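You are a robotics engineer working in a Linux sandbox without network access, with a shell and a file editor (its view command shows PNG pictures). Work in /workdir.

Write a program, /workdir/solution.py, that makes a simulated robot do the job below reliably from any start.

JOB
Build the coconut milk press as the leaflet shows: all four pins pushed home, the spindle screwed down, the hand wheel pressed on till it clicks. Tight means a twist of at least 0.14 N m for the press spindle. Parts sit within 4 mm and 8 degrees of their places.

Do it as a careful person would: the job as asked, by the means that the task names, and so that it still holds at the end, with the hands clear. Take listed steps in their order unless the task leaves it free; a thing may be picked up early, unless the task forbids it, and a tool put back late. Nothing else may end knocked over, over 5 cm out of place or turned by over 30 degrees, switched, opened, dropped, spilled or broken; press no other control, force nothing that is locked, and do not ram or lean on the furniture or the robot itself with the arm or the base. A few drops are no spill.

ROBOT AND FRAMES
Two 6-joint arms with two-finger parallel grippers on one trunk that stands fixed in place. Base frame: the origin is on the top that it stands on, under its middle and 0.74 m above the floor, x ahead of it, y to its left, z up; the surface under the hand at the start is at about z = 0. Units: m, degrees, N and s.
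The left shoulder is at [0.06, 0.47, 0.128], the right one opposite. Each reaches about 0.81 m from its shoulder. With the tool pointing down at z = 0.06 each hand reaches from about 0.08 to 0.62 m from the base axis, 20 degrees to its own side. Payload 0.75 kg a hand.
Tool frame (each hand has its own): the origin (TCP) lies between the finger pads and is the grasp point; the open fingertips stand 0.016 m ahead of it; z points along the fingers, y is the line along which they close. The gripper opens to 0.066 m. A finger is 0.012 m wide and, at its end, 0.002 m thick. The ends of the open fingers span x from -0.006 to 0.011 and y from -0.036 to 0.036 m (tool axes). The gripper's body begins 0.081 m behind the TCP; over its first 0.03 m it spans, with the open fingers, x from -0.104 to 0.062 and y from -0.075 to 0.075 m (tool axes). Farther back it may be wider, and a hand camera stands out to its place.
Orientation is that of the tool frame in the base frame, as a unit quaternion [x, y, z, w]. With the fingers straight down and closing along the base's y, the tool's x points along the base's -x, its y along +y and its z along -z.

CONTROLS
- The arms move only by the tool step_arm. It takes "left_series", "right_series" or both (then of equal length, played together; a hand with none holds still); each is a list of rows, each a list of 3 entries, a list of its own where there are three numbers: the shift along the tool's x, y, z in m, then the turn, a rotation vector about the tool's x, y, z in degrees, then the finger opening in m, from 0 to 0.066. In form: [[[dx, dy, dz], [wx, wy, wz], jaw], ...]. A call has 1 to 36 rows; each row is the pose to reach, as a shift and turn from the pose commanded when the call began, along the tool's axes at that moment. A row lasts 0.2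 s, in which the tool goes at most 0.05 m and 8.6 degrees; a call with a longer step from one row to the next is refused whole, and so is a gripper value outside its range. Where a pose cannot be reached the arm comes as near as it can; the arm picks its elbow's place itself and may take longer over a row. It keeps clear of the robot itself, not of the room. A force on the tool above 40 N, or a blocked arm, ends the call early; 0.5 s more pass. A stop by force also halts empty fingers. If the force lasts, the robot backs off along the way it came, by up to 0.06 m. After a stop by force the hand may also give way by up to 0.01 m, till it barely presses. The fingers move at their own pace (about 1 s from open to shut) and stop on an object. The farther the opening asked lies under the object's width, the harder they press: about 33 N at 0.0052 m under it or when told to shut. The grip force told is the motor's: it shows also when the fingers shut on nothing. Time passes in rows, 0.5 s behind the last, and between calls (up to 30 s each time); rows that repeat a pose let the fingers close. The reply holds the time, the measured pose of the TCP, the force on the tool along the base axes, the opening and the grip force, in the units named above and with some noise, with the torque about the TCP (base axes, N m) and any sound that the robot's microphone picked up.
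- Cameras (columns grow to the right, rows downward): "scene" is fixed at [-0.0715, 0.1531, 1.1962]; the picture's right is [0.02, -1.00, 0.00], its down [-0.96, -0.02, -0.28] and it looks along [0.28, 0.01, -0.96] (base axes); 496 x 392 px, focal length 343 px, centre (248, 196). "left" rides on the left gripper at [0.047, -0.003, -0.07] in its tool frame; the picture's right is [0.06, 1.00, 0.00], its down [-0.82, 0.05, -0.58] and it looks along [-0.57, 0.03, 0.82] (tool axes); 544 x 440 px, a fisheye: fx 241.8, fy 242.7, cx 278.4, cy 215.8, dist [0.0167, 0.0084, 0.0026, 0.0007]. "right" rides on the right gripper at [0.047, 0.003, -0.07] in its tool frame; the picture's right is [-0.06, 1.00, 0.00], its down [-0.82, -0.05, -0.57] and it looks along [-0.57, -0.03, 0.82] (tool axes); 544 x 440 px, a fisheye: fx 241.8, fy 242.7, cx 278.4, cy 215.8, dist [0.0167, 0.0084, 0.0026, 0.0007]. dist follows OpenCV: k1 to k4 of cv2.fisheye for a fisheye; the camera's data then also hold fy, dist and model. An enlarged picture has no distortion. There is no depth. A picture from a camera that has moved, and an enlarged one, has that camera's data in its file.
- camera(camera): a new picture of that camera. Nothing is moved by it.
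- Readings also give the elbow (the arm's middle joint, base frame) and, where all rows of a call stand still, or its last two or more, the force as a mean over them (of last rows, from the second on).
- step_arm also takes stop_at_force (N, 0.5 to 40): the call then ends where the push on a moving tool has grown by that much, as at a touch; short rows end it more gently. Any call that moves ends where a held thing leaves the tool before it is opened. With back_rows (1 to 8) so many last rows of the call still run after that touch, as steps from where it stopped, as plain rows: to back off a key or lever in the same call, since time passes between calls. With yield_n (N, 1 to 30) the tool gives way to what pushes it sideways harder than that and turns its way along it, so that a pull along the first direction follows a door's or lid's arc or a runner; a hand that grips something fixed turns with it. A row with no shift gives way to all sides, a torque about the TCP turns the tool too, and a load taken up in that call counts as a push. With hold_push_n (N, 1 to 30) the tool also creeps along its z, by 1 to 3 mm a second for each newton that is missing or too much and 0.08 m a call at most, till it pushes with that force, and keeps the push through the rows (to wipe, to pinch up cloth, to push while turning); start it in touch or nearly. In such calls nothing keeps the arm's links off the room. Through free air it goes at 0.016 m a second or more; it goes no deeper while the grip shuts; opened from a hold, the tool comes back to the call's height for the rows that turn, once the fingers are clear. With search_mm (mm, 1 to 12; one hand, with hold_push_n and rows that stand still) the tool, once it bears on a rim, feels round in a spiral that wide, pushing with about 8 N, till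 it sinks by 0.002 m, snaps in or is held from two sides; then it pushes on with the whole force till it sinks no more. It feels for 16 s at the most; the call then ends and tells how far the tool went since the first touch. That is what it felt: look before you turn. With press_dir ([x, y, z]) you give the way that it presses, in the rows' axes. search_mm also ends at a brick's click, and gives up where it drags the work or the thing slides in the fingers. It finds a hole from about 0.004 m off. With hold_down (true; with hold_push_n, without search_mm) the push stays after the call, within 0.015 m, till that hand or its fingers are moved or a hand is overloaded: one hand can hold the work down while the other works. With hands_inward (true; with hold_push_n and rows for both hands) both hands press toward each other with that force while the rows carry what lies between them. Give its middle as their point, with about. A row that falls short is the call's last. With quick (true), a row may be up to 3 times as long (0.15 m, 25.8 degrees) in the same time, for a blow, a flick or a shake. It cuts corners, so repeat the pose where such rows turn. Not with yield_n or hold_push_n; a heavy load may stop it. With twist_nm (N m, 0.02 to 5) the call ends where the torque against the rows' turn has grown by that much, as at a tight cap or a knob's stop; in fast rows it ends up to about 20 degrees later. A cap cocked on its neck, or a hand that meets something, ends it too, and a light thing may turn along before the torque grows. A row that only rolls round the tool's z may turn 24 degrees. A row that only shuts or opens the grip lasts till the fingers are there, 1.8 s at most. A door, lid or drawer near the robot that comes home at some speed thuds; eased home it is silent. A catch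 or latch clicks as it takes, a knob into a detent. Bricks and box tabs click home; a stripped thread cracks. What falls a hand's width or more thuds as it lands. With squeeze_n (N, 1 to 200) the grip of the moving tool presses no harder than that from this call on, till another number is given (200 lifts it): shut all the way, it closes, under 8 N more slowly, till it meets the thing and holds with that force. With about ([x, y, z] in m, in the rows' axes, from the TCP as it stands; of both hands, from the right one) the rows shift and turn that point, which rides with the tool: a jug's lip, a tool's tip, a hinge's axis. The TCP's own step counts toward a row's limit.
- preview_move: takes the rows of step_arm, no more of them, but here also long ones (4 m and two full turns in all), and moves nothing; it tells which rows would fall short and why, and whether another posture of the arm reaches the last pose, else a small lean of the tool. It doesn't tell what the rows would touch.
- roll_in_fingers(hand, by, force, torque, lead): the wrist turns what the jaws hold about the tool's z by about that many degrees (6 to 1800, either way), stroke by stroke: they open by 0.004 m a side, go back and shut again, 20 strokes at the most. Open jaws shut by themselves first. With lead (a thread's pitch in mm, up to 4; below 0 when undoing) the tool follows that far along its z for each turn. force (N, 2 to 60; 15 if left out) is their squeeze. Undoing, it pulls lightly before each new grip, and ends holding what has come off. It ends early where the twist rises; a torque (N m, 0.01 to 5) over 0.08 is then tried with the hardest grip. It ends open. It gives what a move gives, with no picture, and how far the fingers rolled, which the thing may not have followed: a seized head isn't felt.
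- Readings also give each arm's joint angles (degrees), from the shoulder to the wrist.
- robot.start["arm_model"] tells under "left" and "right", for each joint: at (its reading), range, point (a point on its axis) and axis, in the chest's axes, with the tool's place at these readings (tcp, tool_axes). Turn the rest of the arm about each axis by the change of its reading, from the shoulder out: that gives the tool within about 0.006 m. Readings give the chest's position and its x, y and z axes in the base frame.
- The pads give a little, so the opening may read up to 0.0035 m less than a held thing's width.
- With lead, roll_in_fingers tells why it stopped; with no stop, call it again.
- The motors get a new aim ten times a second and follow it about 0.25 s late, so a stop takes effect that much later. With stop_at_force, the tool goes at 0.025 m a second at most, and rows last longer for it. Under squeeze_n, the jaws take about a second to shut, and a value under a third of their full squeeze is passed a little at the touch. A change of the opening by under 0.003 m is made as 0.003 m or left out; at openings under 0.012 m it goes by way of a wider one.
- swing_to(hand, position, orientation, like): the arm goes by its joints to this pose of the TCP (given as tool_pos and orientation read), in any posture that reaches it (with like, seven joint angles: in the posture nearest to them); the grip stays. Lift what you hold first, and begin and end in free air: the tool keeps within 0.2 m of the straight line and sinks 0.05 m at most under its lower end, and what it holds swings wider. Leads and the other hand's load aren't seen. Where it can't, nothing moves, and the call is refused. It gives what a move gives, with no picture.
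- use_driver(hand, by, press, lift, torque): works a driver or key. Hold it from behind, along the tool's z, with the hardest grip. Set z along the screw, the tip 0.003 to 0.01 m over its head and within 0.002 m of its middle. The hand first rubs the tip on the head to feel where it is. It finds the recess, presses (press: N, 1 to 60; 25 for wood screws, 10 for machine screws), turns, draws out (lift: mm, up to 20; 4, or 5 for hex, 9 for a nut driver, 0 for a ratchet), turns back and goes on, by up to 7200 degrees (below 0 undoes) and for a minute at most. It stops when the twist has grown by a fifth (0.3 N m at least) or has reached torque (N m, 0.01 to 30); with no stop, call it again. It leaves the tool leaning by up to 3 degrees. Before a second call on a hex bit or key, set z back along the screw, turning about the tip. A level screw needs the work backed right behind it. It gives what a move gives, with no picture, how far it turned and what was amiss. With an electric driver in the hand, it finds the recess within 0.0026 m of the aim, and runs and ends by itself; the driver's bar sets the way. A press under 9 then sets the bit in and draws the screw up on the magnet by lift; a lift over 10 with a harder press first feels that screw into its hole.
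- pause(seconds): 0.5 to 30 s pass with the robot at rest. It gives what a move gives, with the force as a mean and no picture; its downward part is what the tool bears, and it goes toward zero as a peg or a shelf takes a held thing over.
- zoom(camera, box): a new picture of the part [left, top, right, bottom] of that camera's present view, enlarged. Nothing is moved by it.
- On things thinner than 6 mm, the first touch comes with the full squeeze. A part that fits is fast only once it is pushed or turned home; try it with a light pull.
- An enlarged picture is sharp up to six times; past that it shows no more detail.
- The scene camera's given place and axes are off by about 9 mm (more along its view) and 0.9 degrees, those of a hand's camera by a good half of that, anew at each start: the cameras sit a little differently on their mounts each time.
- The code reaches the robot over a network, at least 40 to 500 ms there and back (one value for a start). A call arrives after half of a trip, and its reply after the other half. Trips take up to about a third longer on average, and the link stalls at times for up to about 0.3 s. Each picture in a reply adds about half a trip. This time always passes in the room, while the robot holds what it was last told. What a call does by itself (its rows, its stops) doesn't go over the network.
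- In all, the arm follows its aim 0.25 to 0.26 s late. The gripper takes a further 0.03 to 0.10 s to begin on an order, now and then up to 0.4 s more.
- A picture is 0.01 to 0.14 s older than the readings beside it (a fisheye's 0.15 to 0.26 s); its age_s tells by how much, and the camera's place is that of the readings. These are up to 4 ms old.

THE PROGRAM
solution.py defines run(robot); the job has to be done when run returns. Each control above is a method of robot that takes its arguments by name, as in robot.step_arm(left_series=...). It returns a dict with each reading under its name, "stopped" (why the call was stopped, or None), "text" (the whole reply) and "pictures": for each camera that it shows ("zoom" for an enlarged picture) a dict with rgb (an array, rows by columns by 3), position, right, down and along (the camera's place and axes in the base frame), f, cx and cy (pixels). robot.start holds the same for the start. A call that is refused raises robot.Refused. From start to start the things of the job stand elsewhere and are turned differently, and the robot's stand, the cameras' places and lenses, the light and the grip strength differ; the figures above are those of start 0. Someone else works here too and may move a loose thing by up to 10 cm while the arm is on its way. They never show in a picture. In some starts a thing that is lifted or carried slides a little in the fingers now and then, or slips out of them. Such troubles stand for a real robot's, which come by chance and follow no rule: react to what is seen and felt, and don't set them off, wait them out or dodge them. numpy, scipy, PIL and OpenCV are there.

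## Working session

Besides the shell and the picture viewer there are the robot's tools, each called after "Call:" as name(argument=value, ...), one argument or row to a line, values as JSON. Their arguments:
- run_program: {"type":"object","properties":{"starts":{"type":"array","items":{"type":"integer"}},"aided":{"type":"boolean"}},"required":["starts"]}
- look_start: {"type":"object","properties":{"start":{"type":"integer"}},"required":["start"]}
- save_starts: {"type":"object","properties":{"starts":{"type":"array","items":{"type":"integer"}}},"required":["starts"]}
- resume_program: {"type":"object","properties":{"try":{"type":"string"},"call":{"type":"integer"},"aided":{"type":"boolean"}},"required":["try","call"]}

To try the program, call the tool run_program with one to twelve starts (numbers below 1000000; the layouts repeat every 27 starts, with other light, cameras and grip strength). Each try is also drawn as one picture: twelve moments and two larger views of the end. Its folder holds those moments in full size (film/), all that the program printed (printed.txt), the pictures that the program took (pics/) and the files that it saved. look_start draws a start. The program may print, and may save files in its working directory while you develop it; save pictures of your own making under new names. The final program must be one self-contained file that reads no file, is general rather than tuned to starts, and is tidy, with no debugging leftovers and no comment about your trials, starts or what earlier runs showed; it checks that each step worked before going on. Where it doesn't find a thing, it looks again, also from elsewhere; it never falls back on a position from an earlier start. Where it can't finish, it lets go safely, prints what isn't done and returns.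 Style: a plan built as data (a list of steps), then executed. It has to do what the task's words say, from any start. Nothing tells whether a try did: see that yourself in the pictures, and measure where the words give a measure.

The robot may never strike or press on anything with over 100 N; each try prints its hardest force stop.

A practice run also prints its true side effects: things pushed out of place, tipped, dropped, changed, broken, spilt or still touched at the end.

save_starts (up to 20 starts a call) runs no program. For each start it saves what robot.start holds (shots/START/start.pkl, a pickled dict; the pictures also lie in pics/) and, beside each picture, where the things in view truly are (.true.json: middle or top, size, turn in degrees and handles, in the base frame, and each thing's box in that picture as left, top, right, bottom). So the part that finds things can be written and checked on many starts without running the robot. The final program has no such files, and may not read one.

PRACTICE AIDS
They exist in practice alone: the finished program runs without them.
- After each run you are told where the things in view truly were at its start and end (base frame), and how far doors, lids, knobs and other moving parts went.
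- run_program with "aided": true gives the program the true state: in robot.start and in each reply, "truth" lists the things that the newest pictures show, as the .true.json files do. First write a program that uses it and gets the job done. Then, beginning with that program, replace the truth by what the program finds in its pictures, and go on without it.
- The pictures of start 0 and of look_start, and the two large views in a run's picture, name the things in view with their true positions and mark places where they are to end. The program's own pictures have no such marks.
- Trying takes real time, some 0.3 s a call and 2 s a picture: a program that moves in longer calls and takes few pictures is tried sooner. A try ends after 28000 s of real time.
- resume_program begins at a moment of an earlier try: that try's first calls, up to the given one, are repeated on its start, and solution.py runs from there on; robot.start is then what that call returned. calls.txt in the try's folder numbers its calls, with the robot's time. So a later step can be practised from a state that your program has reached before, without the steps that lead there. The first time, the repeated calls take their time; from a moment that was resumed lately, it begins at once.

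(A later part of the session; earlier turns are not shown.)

```bash
cd /workdir && cat src/d_vision.py src/e_arm.py src/f_plan.py
```

```text
# ---------------------------------------------------------------- matching shapes to pictures

OPPONENT = np.array([[0.45, 0.45, 0.45], [0.95, -0.95, 0], [0.45, 0.45, -0.9]], np.float32)
DICE = np.random.default_rng(0)


class View:
    """An undistorted picture, with the arms' readings at its time."""

    def __init__(self, rgb, focal, centre, camera):
        self.rgb, self.focal, self.centre, self.camera = rgb, focal, np.asarray(centre, float), camera
        self.readings, self.widths = {}, {}
        self.size, self.half = np.array(rgb.shape[1::-1]), None
        smooth = cv2.GaussianBlur(rgb.astype(np.float32), (0, 0), 0.8)
        self.image = smooth @ OPPONENT.T

    def halved(self):
        if self.half is None:
            rgb = cv2.resize(self.rgb[:self.size[1] // 2 * 2, :self.size[0] // 2 * 2], None, fx=0.5, fy=0.5,
                             interpolation=cv2.INTER_AREA)
            self.half = View(rgb, self.focal / 2, (self.centre - 0.5) / 2, self.camera)
        return self.half

    def project(self, points):
        return points[..., :2] / np.maximum(points[..., 2:], 1e-3) * self.focal + self.centre

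    def rays(self, pixels):
        return unit(np.c_[(pixels - self.centre) / self.focal, np.ones(len(pixels))])

    def holds(self, pixels, border=3):
        return ((pixels > border) & (pixels < self.size - 1 - border)).all(-1)

    def slopes(self, pixels, normals, reach):
        """The colour's slope across each edge, from -reach to reach pixels off it."""
        steps = np.arange(-reach - 1, reach + 2, dtype=np.float32)
        total = 0
        for side in (-2.0, -0.7, 0.7, 2.0):
            line = (pixels + side * normals[:, ::-1] * (-1, 1))[:, None] + normals[:, None] * steps[:, None]
            total = total + cv2.remap(self.image, line.astype(np.float32), None, cv2.INTER_LINEAR,
                                      borderMode=cv2.BORDER_REPLICATE)
        return (total[:, 2:] - total[:, :-2]) / 8


class Outline:
    """The edges of a shape that a camera should see, with the change of colour across each."""

    def __init__(self, view, camera, shape, pose, others, spacing=4.0, hidden=ROBOT):
        self.view, self.seen = view, inv(camera) @ pose
        points, tangents = shape.edges(inv(self.seen)[:3, 3])
        local = carry(self.seen, points)
        pixels = view.project(local)
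        way = view.project(local + 1e-5 * tangents @ self.seen[:3, :3].T) - pixels
        scale = view.focal / np.maximum(local[:, 2], 1e-3)
        keep = (local[:, 2] > 0.02) & view.holds(pixels) & (np.linalg.norm(way, axis=1) > 2e-6 * scale)
        i = np.flatnonzero(keep)
        eye, bodies = camera[:3, 3], [(shape, pose)] + list(others)
        depth = render(eye, unit(local[i]) @ camera[:3, :3].T, bodies, -0.25 * MM)[0]
        i = i[depth > np.linalg.norm(local[i], axis=1) - 0.2 * MM]
        slant = np.round(np.arctan2(way[i, 1], way[i, 0]) % np.pi * 4 / np.pi) % 4
        cells = np.c_[np.floor(pixels[i] / spacing), slant] @ (1, 4096, 4096 ** 2)
        i = i[np.unique(cells, return_index=True)[1]]
        normals = unit(way[i])[:, ::-1] * (-1, 1)
        off = normals * np.maximum(1.5, 0.5 * MM * scale[i])[:, None]
        rays = view.rays(np.vstack([pixels[i] - off, pixels[i] + off])) @ camera[:3, :3].T
        _, material, colour = render(eye, rays, bodies)
        material, colour = material.reshape(2, -1), colour.reshape(2, -1, 3)
        keep = (material < hidden).all(0) & (material != TABLE).any(0)
        self.points, self.pixels, self.normals = points[i][keep], pixels[i][keep], normals[keep]
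        self.scale, self.material = scale[i][keep], material[:, keep]
        change = (colour[1] - colour[0])[keep] @ OPPONENT.T
        contrast = np.linalg.norm(change, axis=1)
        self.signed = contrast > 22
        self.change = unit(np.nan_to_num(change))
        self.weight = np.where(self.signed, 1.0, np.where(np.isnan(contrast), 0.6, 0.25))

    def jacobian(self):
        """Pixels across each edge for a small twist of the shape."""
        local = carry(self.seen, self.points)
        pull = np.c_[self.normals, -(self.normals * local[:, :2]).sum(1) / local[:, 2]] * self.scale[:, None]
        pull = pull @ self.seen[:3, :3]
        return np.c_[pull, np.cross(self.points, pull)]

    def candidates(self, reach, most=5):
        """Offsets and merits of the picture's edges that could be each of these."""
        slope = self.view.slopes(self.pixels, self.normals, reach + 1)
        size = np.linalg.norm(slope, axis=2)
        agree = (slope * self.change[:, None]).sum(2) / (size + 1e-6)
        merit = size ** 2 / (size ** 2 + 14) * np.where(self.signed[:, None], np.clip(0.2 + 1.1 * agree, 0.05, 1), 0.85)
        before, middle, after = size[:, :-2], size[:, 1:-1], size[:, 2:]
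        merit = np.where((middle >= before) & (middle > after) & (middle > 1.6), merit[:, 1:-1], 0)
        offset = np.arange(-reach, reach + 1) + np.clip(0.5 * (before - after) / (before - 2 * middle + after - 1e-9), -1, 1)
        best = np.argsort(-merit, axis=1)[:, :most]
        return np.take_along_axis(offset, best, 1), np.take_along_axis(merit, best, 1)


class Evidence:
    """What a picture says about small moves z of an outline, in units of the prior's deviation."""

    def __init__(self, outline, root, reach, least=0.2 * MM):
        self.jacobian = outline.jacobian() @ root
        self.offset, self.merit = outline.candidates(reach, 3 + reach // 5)
        self.weight = outline.weight
        self.width = np.maximum(0.7, least * outline.scale)

    def nearest(self, z, blur):
        miss = self.offset[None] - (z @ self.jacobian.T)[..., None]
        fit = self.merit * np.exp(-0.5 * (miss / (blur * self.width[:, None])) ** 2)
        best = fit.argmax(2)[..., None]
        return np.take_along_axis(miss, best, 2)[..., 0], np.take_along_axis(fit, best, 2)[..., 0]

    def quality(self, z, blur=1.0):
        return self.nearest(z, blur)[1] @ self.weight / self.weight.sum()

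    def guesses(self, count):
        """Moves that each explain a few edges drawn at random."""
        rows = np.arange(count)
        z, cov = np.zeros((count, 6)), np.tile(np.eye(6), (count, 1, 1))
        odds = self.weight * self.merit[:, 0] + 1e-6
        for _ in range(9):
            drawn = DICE.choice(len(odds), (count, 5), p=odds / odds.sum())
            spread = np.einsum('hki,hij,hkj->hk', self.jacobian[drawn], cov, self.jacobian[drawn])
            pick = spread.argmax(1)
            i = drawn[rows, pick]
            variance = spread[rows, pick] + (1.5 * self.width[i]) ** 2
            miss = self.offset[i] - (z * self.jacobian[i]).sum(1, keepdims=True)
            chance = self.merit[i] * np.exp(-0.25 * miss ** 2 / variance[:, None])
            k = (chance * DICE.exponential(size=chance.shape) ** 2).argmax(1)
            gain = np.einsum('hij,hj->hi', cov, self.jacobian[i]) / variance[:, None]
            gain *= chance[rows, k, None] > 0.03
            z += gain * miss[rows, k, None]
            cov -= gain[:, :, None] * gain[:, None] * variance[:, None, None]
        return z

    def polish(self, z, home, blurs):
        """Reweighted least squares from each move; also the information at the end."""
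        for blur in blurs:
            miss, fit = self.nearest(z, blur)
            weight = fit * self.weight / (blur * self.width) ** 2 * 0.5
            information = np.einsum('hn,ni,nj->hij', weight, self.jacobian, self.jacobian, optimize=True)
            z = z + np.linalg.solve(information + np.eye(6), ((weight * miss) @ self.jacobian + home - z)[..., None])[..., 0]
        return z, information


class Match:
    def __init__(self, pose, information=np.zeros((6, 6)), quality=0.0, weight=0.0, surprise=0.0):
        self.pose, self.information = pose, information
        self.quality, self.weight, self.surprise = quality, weight, surprise


def match(view, camera, shape, pose, cov, others=(), hidden=FINGER):
    """The pose near `pose` (covariance `cov`) at which the shape's edges fit the picture best."""
    root = np.linalg.cholesky(cov + 1e-14 * np.eye(6))
    whiten = np.linalg.inv(root)
    outline = Outline(view, camera, shape, pose, others, 5.0, hidden)
    if outline.weight.sum() < 12:
        return Match(pose)
    spread = np.percentile(np.linalg.norm(outline.jacobian() @ root, axis=1), 90)
    levels = [view]
    while spread > 14 and len(outline.pixels) > 110 and len(levels) < 4:
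        levels.insert(0, levels[0].halved())
        outline, spread = Outline(levels[0], camera, shape, pose, others, 4.0, hidden), spread / 2
    evidence = Evidence(outline, root, int(np.clip(3 * spread + 2, 4, 45)))
    worth = 0.25 * min(outline.weight.sum(), 400)
    blur = float(np.clip(spread / 6, 1.3, 2.5))
    z = np.vstack([np.zeros(6), evidence.guesses(int(np.clip(40 * spread, 60, 400)))])
    z = z[np.argsort((z * z).sum(1) / 2 - worth * evidence.quality(z, 1.5 * blur))[:24]]
    z = evidence.polish(z, 0, (2 * blur, 1.5 * blur, blur, blur))[0]
    cost = (z * z).sum(1) / 2 - worth * evidence.quality(z, blur)
    starts = []
    for k in np.argsort(cost):
        distinct = all(np.percentile(np.abs(evidence.jacobian @ (z[k] - s)), 85) > 2.5 for s in starts)
        if distinct and len(starts) < 3 and cost[k] < cost.min() + 0.12 * worth:
            starts.append(z[k])
    results = [Match(pose)]
    for start in starts:
        found = pose @ twist(root @ start)
        for level, reach in [(level, 6) for level in levels] + [(view, 3)]:
            blurs = (3, 2.5, 2, 1.5, 1.2) if reach > 3 else (1.5, 1.2, 1, 1)
            outline = Outline(level, camera, shape, found, others, 4.0, hidden)
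            if outline.weight.sum() < 12:
                break
            evidence = Evidence(outline, root, reach)
            step, information = evidence.polish(np.zeros((1, 6)), whiten @ untwist(inv(found) @ pose), blurs)
            found = found @ twist(root @ step[0])
        else:
            results.append(Match(found, whiten.T @ information[0] @ whiten, float(evidence.quality(step)[0]),
                                 float(outline.weight.sum()), norm(whiten @ untwist(inv(pose) @ found))))
    return max(results, key=lambda m: worth * m.quality - m.surprise ** 2 / 2)


# ---------------------------------------------------------------- the arms' joints (degrees)

SIDE = {'left': -1.0, 'right': 1.0}
OTHER = {'left': 'right', 'right': 'left'}
LINKS = np.array([(0, 0, 0), (0, 0, 0), (0.05955, 0, 0.3), (0, 0, 0.3), (0, 0, 0), (0, 0, 0), (0, 0, 0.1998)])
ROLLS = np.array([True, False, False, True, False, True])
LOWEST, HIGHEST = np.array([-150, -85, 22, -165, 10, -168]), np.array([150, 66, 160, 165, 121, 168])
MASSES = np.array([0, 0.79, 0.32, 0.41, 0.115, 0.85])
CENTRES = np.array([(0, 0, 0), (0, 0, 0.2), (0, 0, 0.106), (0, 0, -0.05), (0, 0, 0.047), (0.01, 0, 0.11)])


def shoulder(hand):
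    return np.array([0.06, -0.47 * SIDE[hand], 0.128])


def hinge(roll, degrees):
    """Rotations about z (a roll) or y, for any number of angles."""
    cos, sin = np.cos(np.radians(degrees)), np.sin(np.radians(degrees))
    i, j = (0, 1) if roll else (2, 0)
    result = np.tile(np.eye(4), np.shape(degrees) + (1, 1))
    result[..., i, i], result[..., j, j], result[..., j, i], result[..., i, j] = cos, cos, sin, -sin
    return result


def chain(hand, q):
    """The frames of the six links and of the tool, for any number of postures."""
    frames = [frame(None, shoulder(hand))]
    for k, roll in enumerate(ROLLS):
        link = hinge(roll, q[..., k] * (SIDE[hand] if roll else 1))
        link[..., :3, 3] = LINKS[k]
        frames.append(frames[-1] @ link)
    return np.stack(frames[1:] + [frames[-1] @ frame(None, LINKS[6])], -3)


def tool_at(hand, q):
    return chain(hand, q)[..., 6, :, :]


def posture(hand, tool):
    """The elbow-up postures that reach the tool poses; NaN where there is none."""
    side, upper, fore = SIDE[hand], norm(LINKS[2]), norm(LINKS[3])
    wrist = tool[..., :3, 3] - LINKS[6, 2] * tool[..., :3, 2] - shoulder(hand)
    reach = np.linalg.norm(wrist, axis=-1)
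    waist = np.degrees(np.arctan2(wrist[..., 1], wrist[..., 0]))
    with np.errstate(invalid='ignore'):
        lean = np.arccos(wrist[..., 2] / reach)
        first = np.degrees(lean - np.arccos((upper ** 2 + reach ** 2 - fore ** 2) / (2 * upper * reach))
                           - np.arctan2(LINKS[2, 0], LINKS[2, 2]))
        second = np.degrees(lean + np.arccos((fore ** 2 + reach ** 2 - upper ** 2) / (2 * fore * reach)))
    w = np.swapaxes(hinge(True, waist) @ hinge(False, second), -1, -2)[..., :3, :3] @ tool[..., :3, :3]
    rest = np.degrees([side * np.arctan2(w[..., 1, 2], w[..., 0, 2]), np.arccos(np.clip(w[..., 2, 2], -1, 1)),
                       side * np.arctan2(w[..., 2, 1], -w[..., 2, 0])])
    return np.stack([side * waist, first, second - first, *rest], -1)


def leeway(q):
    """How many degrees the postures stay inside the joints' useful range."""
    return np.nan_to_num(np.minimum(q - LOWEST, HIGHEST - q).min(-1), nan=-99.0)


def joint_axes(hand, frames):
    return np.where(ROLLS[:, None], SIDE[hand] * frames[:6, :3, 2], frames[:6, :3, 1])


def levers(hand, q):
    """The tool's shift and turn in the base frame for a radian of each joint."""
    frames = chain(hand, q)
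    axes = joint_axes(hand, frames)
    return np.c_[np.cross(axes, frames[6, :3, 3] - frames[:6, :3, 3]), axes].T


def weight_torque(hand, q):
    frames = chain(hand, q)
    centres = np.einsum('kij,kj->ki', frames[:6, :3, :3], CENTRES) + frames[:6, :3, 3]
    beyond = np.triu(np.ones((6, 6))) * MASSES
    moment = beyond @ centres - beyond.sum(1, keepdims=True) * frames[:6, :3, 3]
    return (np.cross(moment, -9.81 * EZ) * joint_axes(hand, frames)).sum(1)


def read_tool(reply, hand):
    return frame(Rotation.from_quat(reply[hand + '_orientation']).as_matrix(), reply[hand + '_tool_pos'])


def read_joints(reply, hand):
    """The joint readings, refined by the finer reading of the tool's place."""
    q, tool = np.delete(np.array(reply[hand + '_joint angles'], float), 2), read_tool(reply, hand)
    now = tool_at(hand, q)
    trust = np.r_[np.full(3, 1 / (0.06 * MM)), np.full(3, 1 / np.radians(0.05))]
    miss = np.r_[tool[:3, 3] - now[:3, 3], rotvec(tool[:3, :3] @ now[:3, :3].T)] * trust
    slope = np.radians(levers(hand, q)) * trust[:, None]
    return q + np.linalg.solve(slope.T @ slope + np.eye(6) / 0.05 ** 2, slope.T @ miss)


def read_camera(picture):
    u, _, v = np.linalg.svd(np.array([picture['right'], picture['down'], picture['along']], float).T)
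    return frame(u @ v, picture['position'])


# ---------------------------------------------------------------- what is believed, and how surely

JOINT_DOUBT = np.array([1.4, 0.7, 0.7, 3.2, 2.0, 2.8])
GIVE, GIVE_DOUBT = np.array([0, 0, -0.07, 0.15, 0.1, 0]), np.array([0.01, 0.04, 0.06, 0.2, 0.2, 0.1])
SLACK = doubt(0.3, 0.07)


class Belief:
    """A Kalman filter over the arms' errors and over frames that hang from one another."""

    def __init__(self):
        self.value, self.parent, self.index, self.cov = {}, {}, {}, np.zeros((0, 0))
        self.readings, self.wrists = {}, {}

    def put(self, name, value, cov, parent=None):
        if name not in self.index:
            self.index[name] = slice(len(self.cov), len(self.cov) + 6)
            self.cov = np.pad(self.cov, (0, 6))
        part = self.index[name]
        self.value[name], self.parent[name] = value, parent
        self.cov[part], self.cov[:, part] = 0, 0
        self.cov[part, part] = cov

    def doubt_arm(self, hand):
        """Starts afresh on an arm's errors, from the best values so far."""
        self.put((hand, 'offset'), self.value.get((hand, 'offset'), np.zeros(6)), np.diag(JOINT_DOUBT ** 2))
        self.put((hand, 'give'), GIVE.copy(), np.diag(GIVE_DOUBT ** 2))
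        self.put(hand, np.eye(4), SLACK)
        self.wrists.pop(hand, None)

    def read(self, hand, q):
        """Takes in new readings; what the arm's model leaves over fades as the arm moves on."""
        kept = np.exp(-norm(q - self.readings.get(hand, q)) / 40)
        part = self.index[hand]
        self.cov[part] *= kept
        self.cov[:, part] *= kept
        self.cov[part, part] += (1 - kept ** 2) * SLACK
        self.value[hand], self.readings[hand] = twist(untwist(self.value[hand]) * kept), q
        self.wrists.pop(hand, None)

    def error(self, hand, q):
        return self.value[hand, 'offset'] + self.value[hand, 'give'] * weight_torque(hand, q)

    def wrist(self, hand):
        """The arm's true joints, the tool pose that they give and its slopes."""
        if hand not in self.wrists:
            q = self.readings[hand] + self.error(hand, self.readings[hand])
            tool = tool_at(hand, q)
            slope = adjoint(frame(tool[:3, :3].T)) @ np.radians(levers(hand, q))
            self.wrists[hand] = q, tool, slope, weight_torque(hand, q)
        return self.wrists[hand]

    def pose(self, name):
        if name is None:
            return np.eye(4)
        return (self.wrist(name)[1] if name in SIDE else self.pose(self.parent[name])) @ self.value[name]

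    def jacobian(self, name):
        result = np.zeros((6, len(self.cov)))
        if name in SIDE:
            slope, torque = self.wrist(name)[2:]
            result[:, self.index[name, 'offset']], result[:, self.index[name, 'give']] = slope, slope * torque
        elif name is not None:
            result = adjoint(inv(self.value[name])) @ self.jacobian(self.parent[name])
        if name is not None:
            result[:, self.index[name]] += np.eye(6)
        return result

    def between(self, name, other):
        """How the twist of one frame, seen from another, follows the state."""
        return self.jacobian(name) - adjoint(inv(self.pose(name)) @ self.pose(other)) @ self.jacobian(other)

    def spread(self, name, other=None):
        link = self.between(name, other)
        return link @ self.cov @ link.T

    def hang(self, name, parent):
        """From now on the frame moves with another parent."""
        link, part = self.between(name, parent), self.index[name]
        self.value[name], self.parent[name] = inv(self.pose(parent)) @ self.pose(name), parent
        row = link @ self.cov
        self.cov[part], self.cov[:, part] = row, row.T
        self.cov[part, part] = row @ link.T

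    def loosen(self, name, cov):
        self.cov[self.index[name], self.index[name]] += cov

    def take(self, name, camera, found, noise):
        """Takes in a match of the frame, made with the prior spread(name, camera) + noise."""
        link = self.between(name, camera)
        before = link @ self.cov @ link.T + noise
        gain = np.linalg.solve(before, link @ self.cov).T
        step = gain @ untwist(inv(self.pose(name)) @ found.pose)
        self.cov = self.cov - gain @ (before - np.linalg.inv(np.linalg.inv(before) + found.information)) @ gain.T
        self.cov = (self.cov + self.cov.T) / 2
        for key, part in self.index.items():
            value = self.value[key]
            self.value[key] = value + step[part] if value.ndim == 1 else value @ twist(step[part])
        self.wrists.clear()


# ---------------------------------------------------------------- keeping clear of things

FAR = 0.06
FINGER_BALLS = np.array([(0.5, 1.3, 15.3, 2.3), (6.5, 1.3, 15.3, 2.3), (-1.5, 3.5, 7, 3.5), (7, 3.5, 7, 3.5),
                         (-6, 6, -3, 5), (8, 6, -3, 5), (-10, 11, -18, 8), (10, 11, -18, 8), (-16, 15, -40, 12),
                         (16, 15, -40, 12), (-8, 16, -62, 13), (8, 16, -62, 13)]) * MM
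PALM_BALLS = np.array([(x, y, -85, 15) for x in (-8, 8) for y in (-63, -38, -13, 13, 38, 63)]
                      + [(x, y, z, 18) for x, z in ((-82, -120), (-101, -111)) for y in (-10, 10)]
                      + [(50, 0, -82, 13), (30, 0, -86, 9), (-24, 0, -110, 25), (-5, 0, -112, 24), (-57, 0, -123, 15),
                         (0, 0, -155, 42), (0, 0, -198, 38)]) * MM
LINK_BALLS = {1: [(0, 0, 0.17), (0, 0, 0.24), (0.03, 0, 0.3)], 2: [(0, 0, z) for z in (0, 0.06, 0.12, 0.18, 0.24)]}


def hand_balls(width):
    """Balls (x, y, z, radius) in the tool frame that fill the hand."""
    return np.vstack([PALM_BALLS] + [(FINGER_BALLS + (0, width / 2, 0, 0)) * (1, side, 1, 1) for side in (-1, 1)])


def carry_all(poses, points):
    return points @ np.swapaxes(poses[..., :3, :3], -1, -2) + poses[..., None, :3, 3]


class Obstacles:
    """The bench, things of known shape on it, and unknown clutter."""

    def __init__(self, bodies, clutter=None, floor=0.0):
        self.bodies, self.clutter, self.floor = bodies, clutter, floor

    def distance(self, points):
        result = np.minimum(points[:, 2] - self.floor, 2 * FAR)
        if self.clutter is not None:
            result = np.minimum(result, self.clutter.distance(points))
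        x, y, z = np.ascontiguousarray(points.T)
        for shape, pose in self.bodies:
            corners = carry(pose, shape.corners)
            low, high = corners.min(0) - FAR, corners.max(0) + FAR
            i = np.flatnonzero((x > low[0]) & (x < high[0]) & (y > low[1]) & (y < high[1]) & (z < high[2]))
            if len(i):
                local = carry(inv(pose), points[i])
                result[i] = np.min([result[i]] + [block_distance(local, *block) for block in shape.blocks], axis=0)
        return result

    def room(self, poses, balls):
        """The free room round balls that ride with each pose."""
        points = carry_all(poses, balls[:, :3])
        return (self.distance(points.reshape(-1, 3)).reshape(points.shape[:-1]) - balls[:, 3]).min(-1)

    def arm_room(self, hand, q, balls):
        frames = chain(hand, q)
        links = [self.room(frames[:, k], np.c_[spots, np.full(len(spots), 0.045)]) for k, spots in LINK_BALLS.items()]
        return np.min(links + [self.room(frames[:, 6], balls)], axis=0)


def joint_length(hand, a, b):
    """A rough measure of how far the arm's parts travel between postures, in metres."""
    return np.linalg.norm((a - b) * np.radians([0.45, 0.45, 0.4, 0.22, 0.25, 0.1]), axis=-1)


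def find_way(hand, start, goal, obstacles, balls, margin=0.022):
    """Postures from start to goal between which straight joint moves keep clear; None if there are none."""
    ends = np.array([start, goal])
    places, rooms = tool_at(hand, ends)[:, :3, 3], obstacles.arm_room(hand, ends, balls)

    def clear(q):
        away = np.linalg.norm(tool_at(hand, q)[:, None, :3, 3] - places, axis=2)
        return obstacles.arm_room(hand, q, balls) >= np.minimum((rooms + 0.12 * away).min(1) - 2 * MM, margin)

    def free(a, b):
        return clear(np.linspace(a, b, int(joint_length(hand, a, b) / 0.012) + 3)).all()

    if free(start, goal):
        return ends
    for count, spread in ((60, 1.0), (200, 2.0), (500, 3.5)):
        part = DICE.choice([0, 1, 0, 1, 0.25, 0.5, 0.75], count)[:, None]
        tools = tool_at(hand, start + (goal - start) * part + DICE.normal(size=(count, 6)) * spread * (4, 0, 0, 6, 8, 10))
        inward = (shoulder(hand) - tools[:, :3, 3]) * (1, 1, 0) * DICE.uniform(-0.05, 0.25 * spread, (count, 1)).clip(None, 0.6)
        tools[:, :3, 3] += inward + EZ * DICE.uniform(0, 0.25, (count, 1))
        nodes = posture(hand, tools)
        nodes = nodes[leeway(nodes) > 0]
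        nodes = np.vstack([ends, nodes[clear(nodes)]]) if len(nodes) else ends
        lengths = joint_length(hand, nodes[:, None], nodes) + 0.08
        lengths[0, 1] = lengths[1, 0] = np.inf
        checked = set()
        for _ in range(count + 60):
            before = dijkstra(lengths, indices=1, return_predecessors=True)[1]
            if before[0] < 0:
                break
            way = [0]
            while way[-1] != 1:
                way.append(before[way[-1]])
            for i, j in zip(way, way[1:]):
                if (i, j) not in checked and not free(nodes[i], nodes[j]):
                    lengths[i, j] = lengths[j, i] = np.inf
                    break
                checked |= {(i, j), (j, i)}
            else:
                return nodes[way]
    return None


def awkwardness(hand, tools, obstacles, balls, least=1.5 * MM):
    """What speaks against each tool pose; infinite where it is out of reach or too close to something."""
    shape, tools = tools.shape[:-2], tools.reshape(-1, 4, 4)
    q = posture(hand, tools)
    spare = leeway(q)
    cost = np.full(len(q), np.inf)
    i = np.flatnonzero((spare > 0) & (tools[:, 2, 2] < 0.1))
    if len(i):
        room = obstacles.arm_room(hand, q[i], balls)
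        tilt = np.degrees(np.arccos(np.clip(-tools[i, 2, 2], -1, 1)))
        cost[i] = np.where(room < least, np.inf, (tilt / 45) ** 2 + 0.5 * (q[i, 3] / 120) ** 2 + 0.3 * (q[i, 5] / 150) ** 2
                           + 2 * np.exp(-spare[i] / 7) + 2 * np.exp(-np.maximum(room, 0) / 0.007)
                           + 12 * tools[i, 2, 1] ** 2)
    return cost.reshape(shape)
```

```bash
cd /workdir && cat src/g_motion.py src/h_kinds.py src/j_bench.py
```

```text
# ---------------------------------------------------------------- moving an arm

OPEN = 0.066
SAG = np.array([0, 0.18, 0.095, 0.53, 0.1, 0])
DRAG, DRAG_LOAD = np.array([0.11, 0.4, 0.4, 0.11, 0.2, 0.17]), np.array([0, 0.085, 0, 0, 0, 0])
SOFTNESS = np.array([0.33, 0.21, 0.13, 0.67, 0.37, 0.7])


class Trouble(Exception):
    """A step didn't go as planned."""


class Link:
    """Calls the robot and hands each reply's readings to the belief."""

    def __init__(self, robot, belief):
        self.robot, self.belief = robot, belief
        self.note(robot.start)

    def note(self, reply):
        self.reply = reply
        for hand in SIDE:
            self.belief.read(hand, read_joints(reply, hand))
        return reply

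    def call(self, name, **arguments):
        return self.note(getattr(self.robot, name)(**arguments))


class Arm:
    """Moves an arm's true joints and tool, making up for its sag and friction."""

    def __init__(self, link, hand):
        self.link, self.belief, self.hand = link, link.belief, hand
        self.jaw, self.load = OPEN, np.zeros(6)
        self.learnt, self.way = np.zeros((2, 6)), np.zeros(6)
        self.aim, self.sure = tool_at(hand, self.order(self.q, self.way)), False

    @property
    def q(self):
        return self.belief.wrist(self.hand)[0]

    @property
    def pose(self):
        return self.belief.pose(self.hand)

    @property
    def width(self):
        return self.link.reply[self.hand + '_width']

    def order(self, q, way, wrench=0.0):
        """The joint aim that holds the true joints at q, coming this way and pushing with this wrench."""
        weight = weight_torque(self.hand, q)
        lag = way * (DRAG + DRAG_LOAD * np.abs(weight)) + ((1 - way) * self.learnt[0] + (1 + way) * self.learnt[1]) / 2
        push = SOFTNESS * (levers(self.hand, q).T @ (self.load + wrench))
        return q - self.belief.error(self.hand, q) - SAG * weight + lag + push

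    def solve(self, pose):
        return posture(self.hand, pose @ inv(self.belief.value[self.hand]))

    def send(self, orders, **options):
        """Plays joint aims as rows, with more rows where a step is too long."""
        poses = [self.aim]
        for pose in tool_at(self.hand, np.array(orders)):
            start, (metres, degrees) = poses[-1], gap(poses[-1], pose)
            count = int(max(metres / 0.048, degrees / 8.3)) + 1
            poses += [blend(start, pose, (k + 1) / count) for k in range(count)]
        for first in range(1, len(poses), 36):
            steps = [untwist(inv(self.aim) @ pose) for pose in poses[first:first + 36]]
            rows = [[step[:3].tolist(), np.degrees(step[3:]).tolist(), float(self.jaw)] for step in steps]
            self.play(rows, **options)
            self.aim = poses[first + len(rows) - 1]

    def play(self, rows, **options):
        reply = self.link.call('step_arm', **{self.hand + '_series': rows}, **options)
        if reply['stopped']:
            self.aim, self.sure = read_tool(reply, self.hand), False
            raise Trouble('the %s arm was stopped: %s' % (self.hand, reply['stopped']))

    def swing(self, q):
        """Goes to a posture by the joints, after which the aim is known exactly."""
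        aim = tool_at(self.hand, self.order(q, np.zeros(6)))
        self.link.call('swing_to', hand=self.hand, position=aim[:3, 3].tolist(),
                       orientation=Rotation.from_matrix(aim[:3, :3]).as_quat().tolist(), like=np.insert(q, 2, 0).tolist())
        self.aim, self.sure = aim, True

    def follow(self, path, wrench=0.0):
        """Runs through postures, a row each, and eases the joints at the end so that they don't creep on."""
        path = np.vstack([self.q, path])
        orders = []
        for before, q in zip(path, path[1:]):
            self.way = np.tanh((q - before) / 0.03)
            orders.append(self.order(q, self.way, wrench))
        self.send(orders + orders[-1:] * 2 + [self.order(path[-1], 0.3 * self.way, wrench)])

    def travel(self, way):
        """Straight joint moves from one posture to the next, each eased in and out."""
        path = []
        for start, end in zip(way, way[1:]):
            count = int(max(joint_length(self.hand, start, end) / 0.026, np.abs(end - start).max() / 5.5)) + 2
            path += [start + (end - start) * (1 - np.cos(np.pi * (k + 1) / count)) / 2 for k in range(count)]
        self.follow(np.array(path))

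    def line(self, pose, pace=0.015, wrench=0.0):
        """A straight move that slows down toward its end; `pace` is the metres of a row."""
        start, (metres, degrees) = self.pose, gap(self.pose, pose)
        count = int(max(metres / pace, degrees / 5)) + 1
        parts = np.sin(np.arange(1, count + 1) / count * np.pi / 2)
        path = self.solve(np.array([blend(start, pose, part) for part in parts]))
        if leeway(path).min() < -5:
            raise Trouble('the %s arm cannot reach that far' % self.hand)
        self.follow(path, wrench)

    def stir(self, pose, way, radius, force):
        """Presses along `way` while the tool goes once round a small circle about the pose."""
        u = unit(np.cross(way, (0.3, 0.9, 0.2)))
        rounds = [radius * (u * np.cos(a) + np.cross(way, u) * np.sin(a)) for a in np.radians(np.arange(0, 400, 36))]
        self.follow(self.solve(np.array([frame(None, off) @ pose for off in rounds + [np.zeros(3)]])), np.r_[way * force, 0, 0, 0])

    def nudge(self, pose, point, wrench=0.0):
        """One correcting move, by as few joints as will bring the point (tool frame) to its place."""
        now, q = self.pose, self.q
        slope = np.radians(adjoint(frame(None, -now[:3, :3] @ point)) @ levers(self.hand, q))
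        weights = np.r_[1, 1, 0.6, 0.05, 0.05, 0.05] / MM
        miss = np.r_[carry(pose, point) - carry(now, point), rotvec(pose[:3, :3] @ now[:3, :3].T)] * weights
        slope = slope * weights[:, None]
        steps = SUBSETS * np.linalg.solve(SUBSETS[:, :, None] * (slope.T @ slope) * SUBSETS[:, None] + 0.05 * np.eye(6),
                                          (SUBSETS * (slope.T @ miss))[..., None])[..., 0]
        noise = SUBSETS @ ((slope ** 2).sum(0) * 0.05 ** 2)
        step = steps[(((steps @ slope.T - miss) ** 2).sum(1) + noise).argmin()]
        way = np.sign(step)
        self.send([self.order(q + step, way, wrench)] * 3 + [self.order(q + step, 0.3 * way, wrench)])
        return way, q + step - self.q

    def learn(self, way, short):
        for side, moved in enumerate((way < -0.5, way > 0.5)):
            self.learnt[side] += moved * np.clip(0.6 * short, -0.4, 0.4)

    def settle(self, pose, point=np.zeros(3), tolerance=0.5 * MM, tries=10):
        """Corrects the tool in free air till a point that rides with it lies at its place."""
        for k in range(tries):
            miss = (carry(pose, point) - carry(self.pose, point)) * (1, 1, 0.5)
            if norm(miss) < tolerance * (1 + 0.1 * k) and gap(pose, self.pose)[1] < 1.0 + 0.1 * k:
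                return k
            self.learn(*self.nudge(pose, point))
        return tries

    def grip(self, jaw, **options):
        self.jaw = jaw
        self.play([[[0, 0, 0], [0, 0, 0], float(jaw)]] * 3, **options)

    def relax(self):
        """Lets the joints rest where they are, pressing on nothing."""
        self.send([self.order(self.q, np.zeros(6))] * 2)


SUBSETS = (np.arange(64)[:, None] >> np.arange(6) & 1).astype(float)


# ---------------------------------------------------------------- looking

def fisheye(lens, xy):
    radius = np.linalg.norm(xy, axis=-1, keepdims=True) + 1e-9
    theta = np.arctan(radius)
    bent = theta * (1 + sum(k * theta ** (2 * i + 2) for i, k in enumerate(lens['dist'])))
    return xy * bent / radius * (lens['f'], lens['fy']) + (lens['cx'], lens['cy'])


class Eyes:
    """Takes enlarged pictures of chosen places."""

    def __init__(self, link):
        self.link, self.belief = link, link.belief
        self.lenses = link.robot.start['pictures']
        self.given = {hand: inv(read_tool(link.reply, hand)) @ read_camera(self.lenses[hand]) for hand in SIDE}
        self.given['scene'] = read_camera(self.lenses['scene'])
        for camera in self.given:
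            self.doubt_camera(camera)

    def doubt_camera(self, camera):
        name = camera, 'camera'
        cov = doubt(np.array([4, 4, 8]), 0.6) if camera in SIDE else doubt(np.array([9, 9, 18]), 1.0)
        self.belief.put(name, self.belief.value.get(name, self.given[camera]), cov, camera if camera in SIDE else None)

    def pose(self, camera):
        return self.belief.pose((camera, 'camera'))

    def zoom(self, camera, box):
        height, width = self.lenses[camera]['rgb'].shape[:2]
        box = np.clip(np.round(box), 0, (width, height) * 2).astype(int)
        if min(box[2:] - box[:2]) < 12:
            return None
        picture = self.link.robot.zoom(camera=camera, box=box.tolist())['pictures']['zoom']
        if camera in SIDE:
            self.belief.read(camera, posture(camera, read_camera(picture) @ inv(self.given[camera])))
        view = View(picture['rgb'], picture['f'], (picture['cx'] - 0.5, picture['cy'] - 0.5), camera)
        view.readings = dict(self.belief.readings)
        view.widths = {hand: self.link.reply[hand + '_width'] for hand in SIDE}
        return view

    def look(self, camera, points, margin):
        """A picture that holds the points (base frame) with a margin in metres, as far as the camera sees them."""
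        local = carry(inv(self.pose(camera)), points)
        depth = np.maximum(local[:, 2:], 0.02)
        xy, lens = local[:, :2] / depth, self.lenses[camera]
        low, high = np.clip([(xy - margin / depth).min(0), (xy + margin / depth).max(0)], -1.3, 1.3)
        if camera not in SIDE:
            half = max((high - low) / (2.53, 2)) * np.array([1.265, 1])
            corners = ((low + high) / 2 + [-half, half]) * lens['f'] + (lens['cx'], lens['cy'])
            return self.zoom(camera, corners.ravel())
        half = max(max(high - low) / 2, 0.17)
        corners = fisheye(lens, (low + high) / 2 + half * np.array([(-1, -1), (1, -1), (1, 1), (-1, 1)]))
        return self.zoom(camera, [corners[[0, 3], 0].max(), corners[:2, 1].max(), corners[1:3, 0].min(), corners[2:, 1].min()])


# ---------------------------------------------------------------- how each part lies and is held

DOWN = np.diag([-1.0, 1, -1, 1])
PAD = np.array([3.5, 0, 9]) * MM
ALL_ROUND = np.array([turn(EZ, yaw) for yaw in range(0, 360, 15)])
HALF_ROUND = ALL_ROUND[::12]
SLIGHT = (0, 10, 20, 30, 40, 50)


def pinches(x, y, z, tilts, turns):
    """Tool poses whose pads close along y on a point of a part, tilted from its -z about y, for each turn."""
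    tilts = sorted({sign * tilt for tilt in tilts for sign in (-1, 1)})
    return np.array([spin @ shift(x * MM, y * MM, z * MM) @ turn(EY, tilt) @ DOWN @ flip @ frame(None, -PAD)
                     for spin in turns for tilt in tilts for flip in HALF_ROUND])


def lying(shape, rotation):
    """The shape's pose on the bench, turned like this, with its middle over the origin."""
    x, y, _ = carry(rotation, shape.middle)
    return shift(-x, -y, -carry(rotation, shape.corners)[:, 2].min()) @ rotation


class Kind:
    """A sort of part: the turns that leave it the same, its resting poses and its grasps (mm between the pads)."""

    def __init__(self, name, shape, turns, rests, grasps=None, width=0.0, spare=0.0):
        self.name, self.shape, self.turns, self.grasps = name, shape, turns, grasps
        self.rests = [lying(shape, rest) for rest in rests]
        self.width, self.jaw = width * MM, min((width + 2 * spare) * MM, OPEN)
        self.round = len(turns) == len(ALL_ROUND)
        self.skin = np.pad(shape.skin(), ((0, 0), (0, 1)))
        if self.round:
            flat = grasps.reshape(len(grasps), -1) * np.tile([1, 1, 1, 30], 4)
            self.turned = [cKDTree(flat).query((spin @ grasps).reshape(flat.shape) * np.tile([1, 1, 1, 30], 4))[1] for spin in turns]

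    def nearest(self, goal, pose):
        """That one of the goal's like poses to which the part has to turn least."""
        if self.round:
            return frame(swing(pose[:3, 2], goal[:3, 2]) @ pose[:3, :3], goal[:3, 3])
        return min(goal @ self.turns, key=lambda like: gap(like, pose)[1])


STANDING, ON_SIDE = np.eye(4), turn(EY, 90)
END_FOR_END = np.concatenate([HALF_ROUND, HALF_ROUND @ shift(z=172 * MM) @ turn(EX, 180)])
KINDS = {kind.name: kind for kind in (
    Kind('cup', CUP, ALL_ROUND, [STANDING], pinches(0, 0, 23, SLIGHT, ALL_ROUND[:12]), 52.5, 7),
    Kind('pan', PAN, ALL_ROUND[:1], [STANDING],
         pinches(0, 50.45, 19, SLIGHT, np.delete(ALL_ROUND, range(4, 9), 0)), 3.1, 7),
    Kind('disc', DISC, ALL_ROUND, [STANDING], pinches(0, 0, 23.5, SLIGHT, ALL_ROUND[:12]), 13, 9),
    Kind('sleeve', SLEEVE, ALL_ROUND, [STANDING], pinches(0, 38, 50, SLIGHT, ALL_ROUND), 3, 7),
    Kind('plunger', PLUNGER, ALL_ROUND, [STANDING], pinches(0, 0, 56, SLIGHT, ALL_ROUND[:12]), 28, 8),
    Kind('upright', UPRIGHT, END_FOR_END, [STANDING, ON_SIDE, turn(EX, 90)],
         pinches(0, 0, 120, SLIGHT + (60, 70), np.concatenate([END_FOR_END[::2], END_FOR_END[::2] @ turn(EZ, 90)])), 28, 10),
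    Kind('beam', BEAM, HALF_ROUND, [STANDING], pinches(0, 0, 18, SLIGHT[:4], [turn(EZ, 90)]), 50, 8),
    Kind('pin', PIN, ALL_ROUND, [turn(EY, 95.7)], pinches(0, 0, 9, (90, 105, *range(120, 146, 4)), ALL_ROUND[:12]), 18, 4.5),
    Kind('spindle', SPINDLE, ALL_ROUND, [turn(EY, 80.6)], pinches(0, 0, 64, range(0, 81, 10), ALL_ROUND[:12]), 29.6, 8),
    Kind('wheel', WHEEL, ALL_ROUND[::3], [STANDING], pinches(0, 0, 27, SLIGHT[:3], ALL_ROUND[:12:3]), 56, 5),
    Kind('base', BASE, ALL_ROUND[:1], [STANDING]),
    Kind('holder', HOLDER, ALL_ROUND[:1], [STANDING]),
    Kind('rest', REST, ALL_ROUND[:1], [STANDING]))}


# ---------------------------------------------------------------- the bench and what is on it

MATCH_NOISE = doubt(0.15, 0.05)


def tool_turned(yaw, tilt=0.0, roll=0.0):
    return turn(EZ, yaw) @ turn(EY, -tilt) @ DOWN @ turn(EZ, roll)


class Bench:
    """Knows where the things and the arms are, looks at them, and moves the arms between them."""

    def __init__(self, robot):
        self.belief = Belief()
        for hand in SIDE:
            self.belief.doubt_arm(hand)
        self.link = Link(robot, self.belief)
        self.arms = {hand: Arm(self.link, hand) for hand in SIDE}
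        self.eyes = Eyes(self.link)
        self.things, self.clutter, self.floor = {}, None, 0.0
        self.pose = self.belief.pose

    def note(self, name, kind, pose, cov):
        self.things[name] = kind
        self.belief.put(name, pose, cov)

    def forget(self, name):
        self.things.pop(name, None)

    def held(self, hand):
        return [name for name in self.things if self.belief.parent[name] == hand]

    def corners(self, name):
        return carry(self.pose(name), self.things[name].shape.corners)

    def bodies(self, but=()):
        return [(kind.shape, self.pose(name)) for name, kind in self.things.items() if name not in but]

    def arm_bodies(self, hand, width):
        frames = chain(hand, self.belief.wrist(hand)[0])
        return [(jaws(width), self.pose(hand)), (PALM, frames[6]), (FOREARM, frames[2]), (UPPER_ARM, frames[1])]

    def robot_bodies(self, view):
        bodies = [(TRUNK, np.eye(4))] + [(FOOT, frame(None, shoulder(hand) * (1, 1, 0))) for hand in SIDE]
        for hand in SIDE:
            bodies += self.arm_bodies(hand, view.widths[hand])[:1 if hand == view.camera else 4]
        return bodies

    def obstacles(self, hand, but=(), other_arm=True):
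        bodies = self.bodies(list(but) + self.held(hand)) + [(TRUNK, np.eye(4))]
        if other_arm:
            bodies += self.arm_bodies(OTHER[hand], OPEN)
        return Obstacles(bodies + [(FOOT, frame(None, shoulder(h) * (1, 1, 0) - 0.02 * EZ)) for h in SIDE], self.clutter, self.floor)

    def balls(self, hand):
        """The hand and what it holds."""
        held = [np.c_[carry(self.belief.value[name], self.things[name].skin[:, :3]), self.things[name].skin[:, 3]]
                for name in self.held(hand)]
        return np.vstack([hand_balls(max(self.arms[hand].jaw, self.arms[hand].width))] + held)

    # ---- looking

    def observe(self, view, name, least=0.5):
        """Matches a thing in a picture and, if it fits, takes that in. Tells how well it fits."""
        camera = view.camera, 'camera'
        if name in SIDE:
            shape, others, hidden = jaws(view.widths[name]), [], ROBOT
        else:
            shape, others, hidden = self.things[name].shape, self.bodies([name]) + self.robot_bodies(view), FINGER
        found = match(view, self.pose(camera), shape, self.pose(name), self.belief.spread(name, camera) + MATCH_NOISE,
                      others, hidden)
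        good = found.quality >= least and found.surprise < 6
        seen(self, view, name, shape, others, hidden, found, good)  # dev
        if good:
            self.belief.take(name, camera, found, MATCH_NOISE)
        return good

    def picture(self, camera, name):
        spread = self.belief.spread(name, (camera, 'camera'))
        margin = 0.006 + 2.5 * np.sqrt(np.trace(spread[:3, :3]))
        return self.eyes.look(camera, self.corners(name), margin)

    def inspect(self, camera, name):
        view = self.picture(camera, name)
        return view is not None and self.observe(view, name)

    # ---- going about

    def go(self, hand, goal, but=(), margin=0.022):
        """Takes the arm to a posture by a way that keeps clear of everything."""
        arm = self.arms[hand]
        if not arm.sure:
            arm.swing(arm.q)
        way = find_way(hand, arm.q, goal, self.obstacles(hand, but), self.balls(hand), margin)
        if way is None:
            raise Trouble('the %s arm finds no clear way' % hand)
        log('go', hand, len(way), goal.round())  # dev
        arm.travel(way)

    def parking(self, hand):
        yaw = -90 * SIDE[hand]
        return posture(hand, frame(None, shoulder(hand) * (1, 1, 0)) @ turn(EZ, yaw) @ shift(0.24, 0, 0.3) @ DOWN)

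    def park(self, hand):
        if np.abs(self.arms[hand].q - self.parking(hand)).max() > 6:
            self.go(hand, self.parking(hand))

    def viewpoints(self, hand, point, nearest, farthest, count=1500):
        """Postures with room round them from which the hand's camera sees the point clear of the fingers."""
        yaw = heading(point - shoulder(hand))
        turns = (hinge(True, yaw + DICE.uniform(-60, 60, count)) @ hinge(False, -DICE.uniform(-15, 60, count)) @ DOWN
                 @ hinge(True, DICE.normal(0, 70, count)))
        cameras = turns @ self.belief.value[hand, 'camera']
        sight = unit(cameras[:, :3, 2] - DICE.uniform(0.25, 0.5, (count, 1)) * cameras[:, :3, 1])
        turns[:, :3, 3] = point - DICE.uniform(nearest, farthest, (count, 1)) * sight - cameras[:, :3, 3]
        cost = awkwardness(hand, turns, self.obstacles(hand, other_arm=False), self.balls(hand), 0.025)
        keep = np.isfinite(cost) & (sight[:, 2] < -0.5)
        return posture(hand, turns[keep]), cost[keep]

    # ---- learning the arms' and cameras' errors

    def calibrate(self):
        """Each hand looks at its fingers and, from several postures, at the base."""
        views = [(self.picture('scene', 'base'), 'base')]
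        self.observe(*views[0])
        for hand in SIDE:
            tips = carry(self.pose(hand), [(0, y, z) for y in (-0.045, 0.045) for z in (-0.015, 0.02)])
            views.append((self.eyes.look(hand, tips, 0.01), hand))
            self.observe(*views[-1])
            postures, cost = self.viewpoints(hand, carry(self.pose('base'), BASE.middle), 0.27, 0.42)
            postures = postures[np.argsort(cost)[:max(len(cost) * 2 // 3, 12)]]
            used, good = [], 0
            while good < 6:
                if len(used) >= min(len(postures), 12):
                    raise Trouble('the %s hand does not see the base well' % hand)
                apart = np.linalg.norm((postures[:, None] - np.array(used + [postures[0]])) * (2, 2, 2, 1, 1, 0.5), axis=2)
                used.append(postures[apart.min(1).argmax()])
                self.go(hand, used[-1])
                view = self.picture(hand, 'base')
                if view is not None and self.observe(view, 'base'):
                    views.append((view, 'base'))
                    good += 1
            self.park(hand)
        for hand in SIDE:
            self.belief.doubt_arm(hand)
        for camera in self.eyes.given:
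            self.eyes.doubt_camera(camera)
        base = self.pose('base')
        self.belief.put('base', shift(*base[:2, 3]) @ turn(EZ, heading(base[:3, 0])), FIXED_DOUBT)
        for view, name in views:
            for hand in SIDE:
                self.belief.read(hand, view.readings[hand])
            self.observe(view, name)
        self.link.note(self.link.reply)


FIXED_DOUBT = doubt(np.array([20, 20, 0.3]), np.array([0.03, 0.03, 2]))
```

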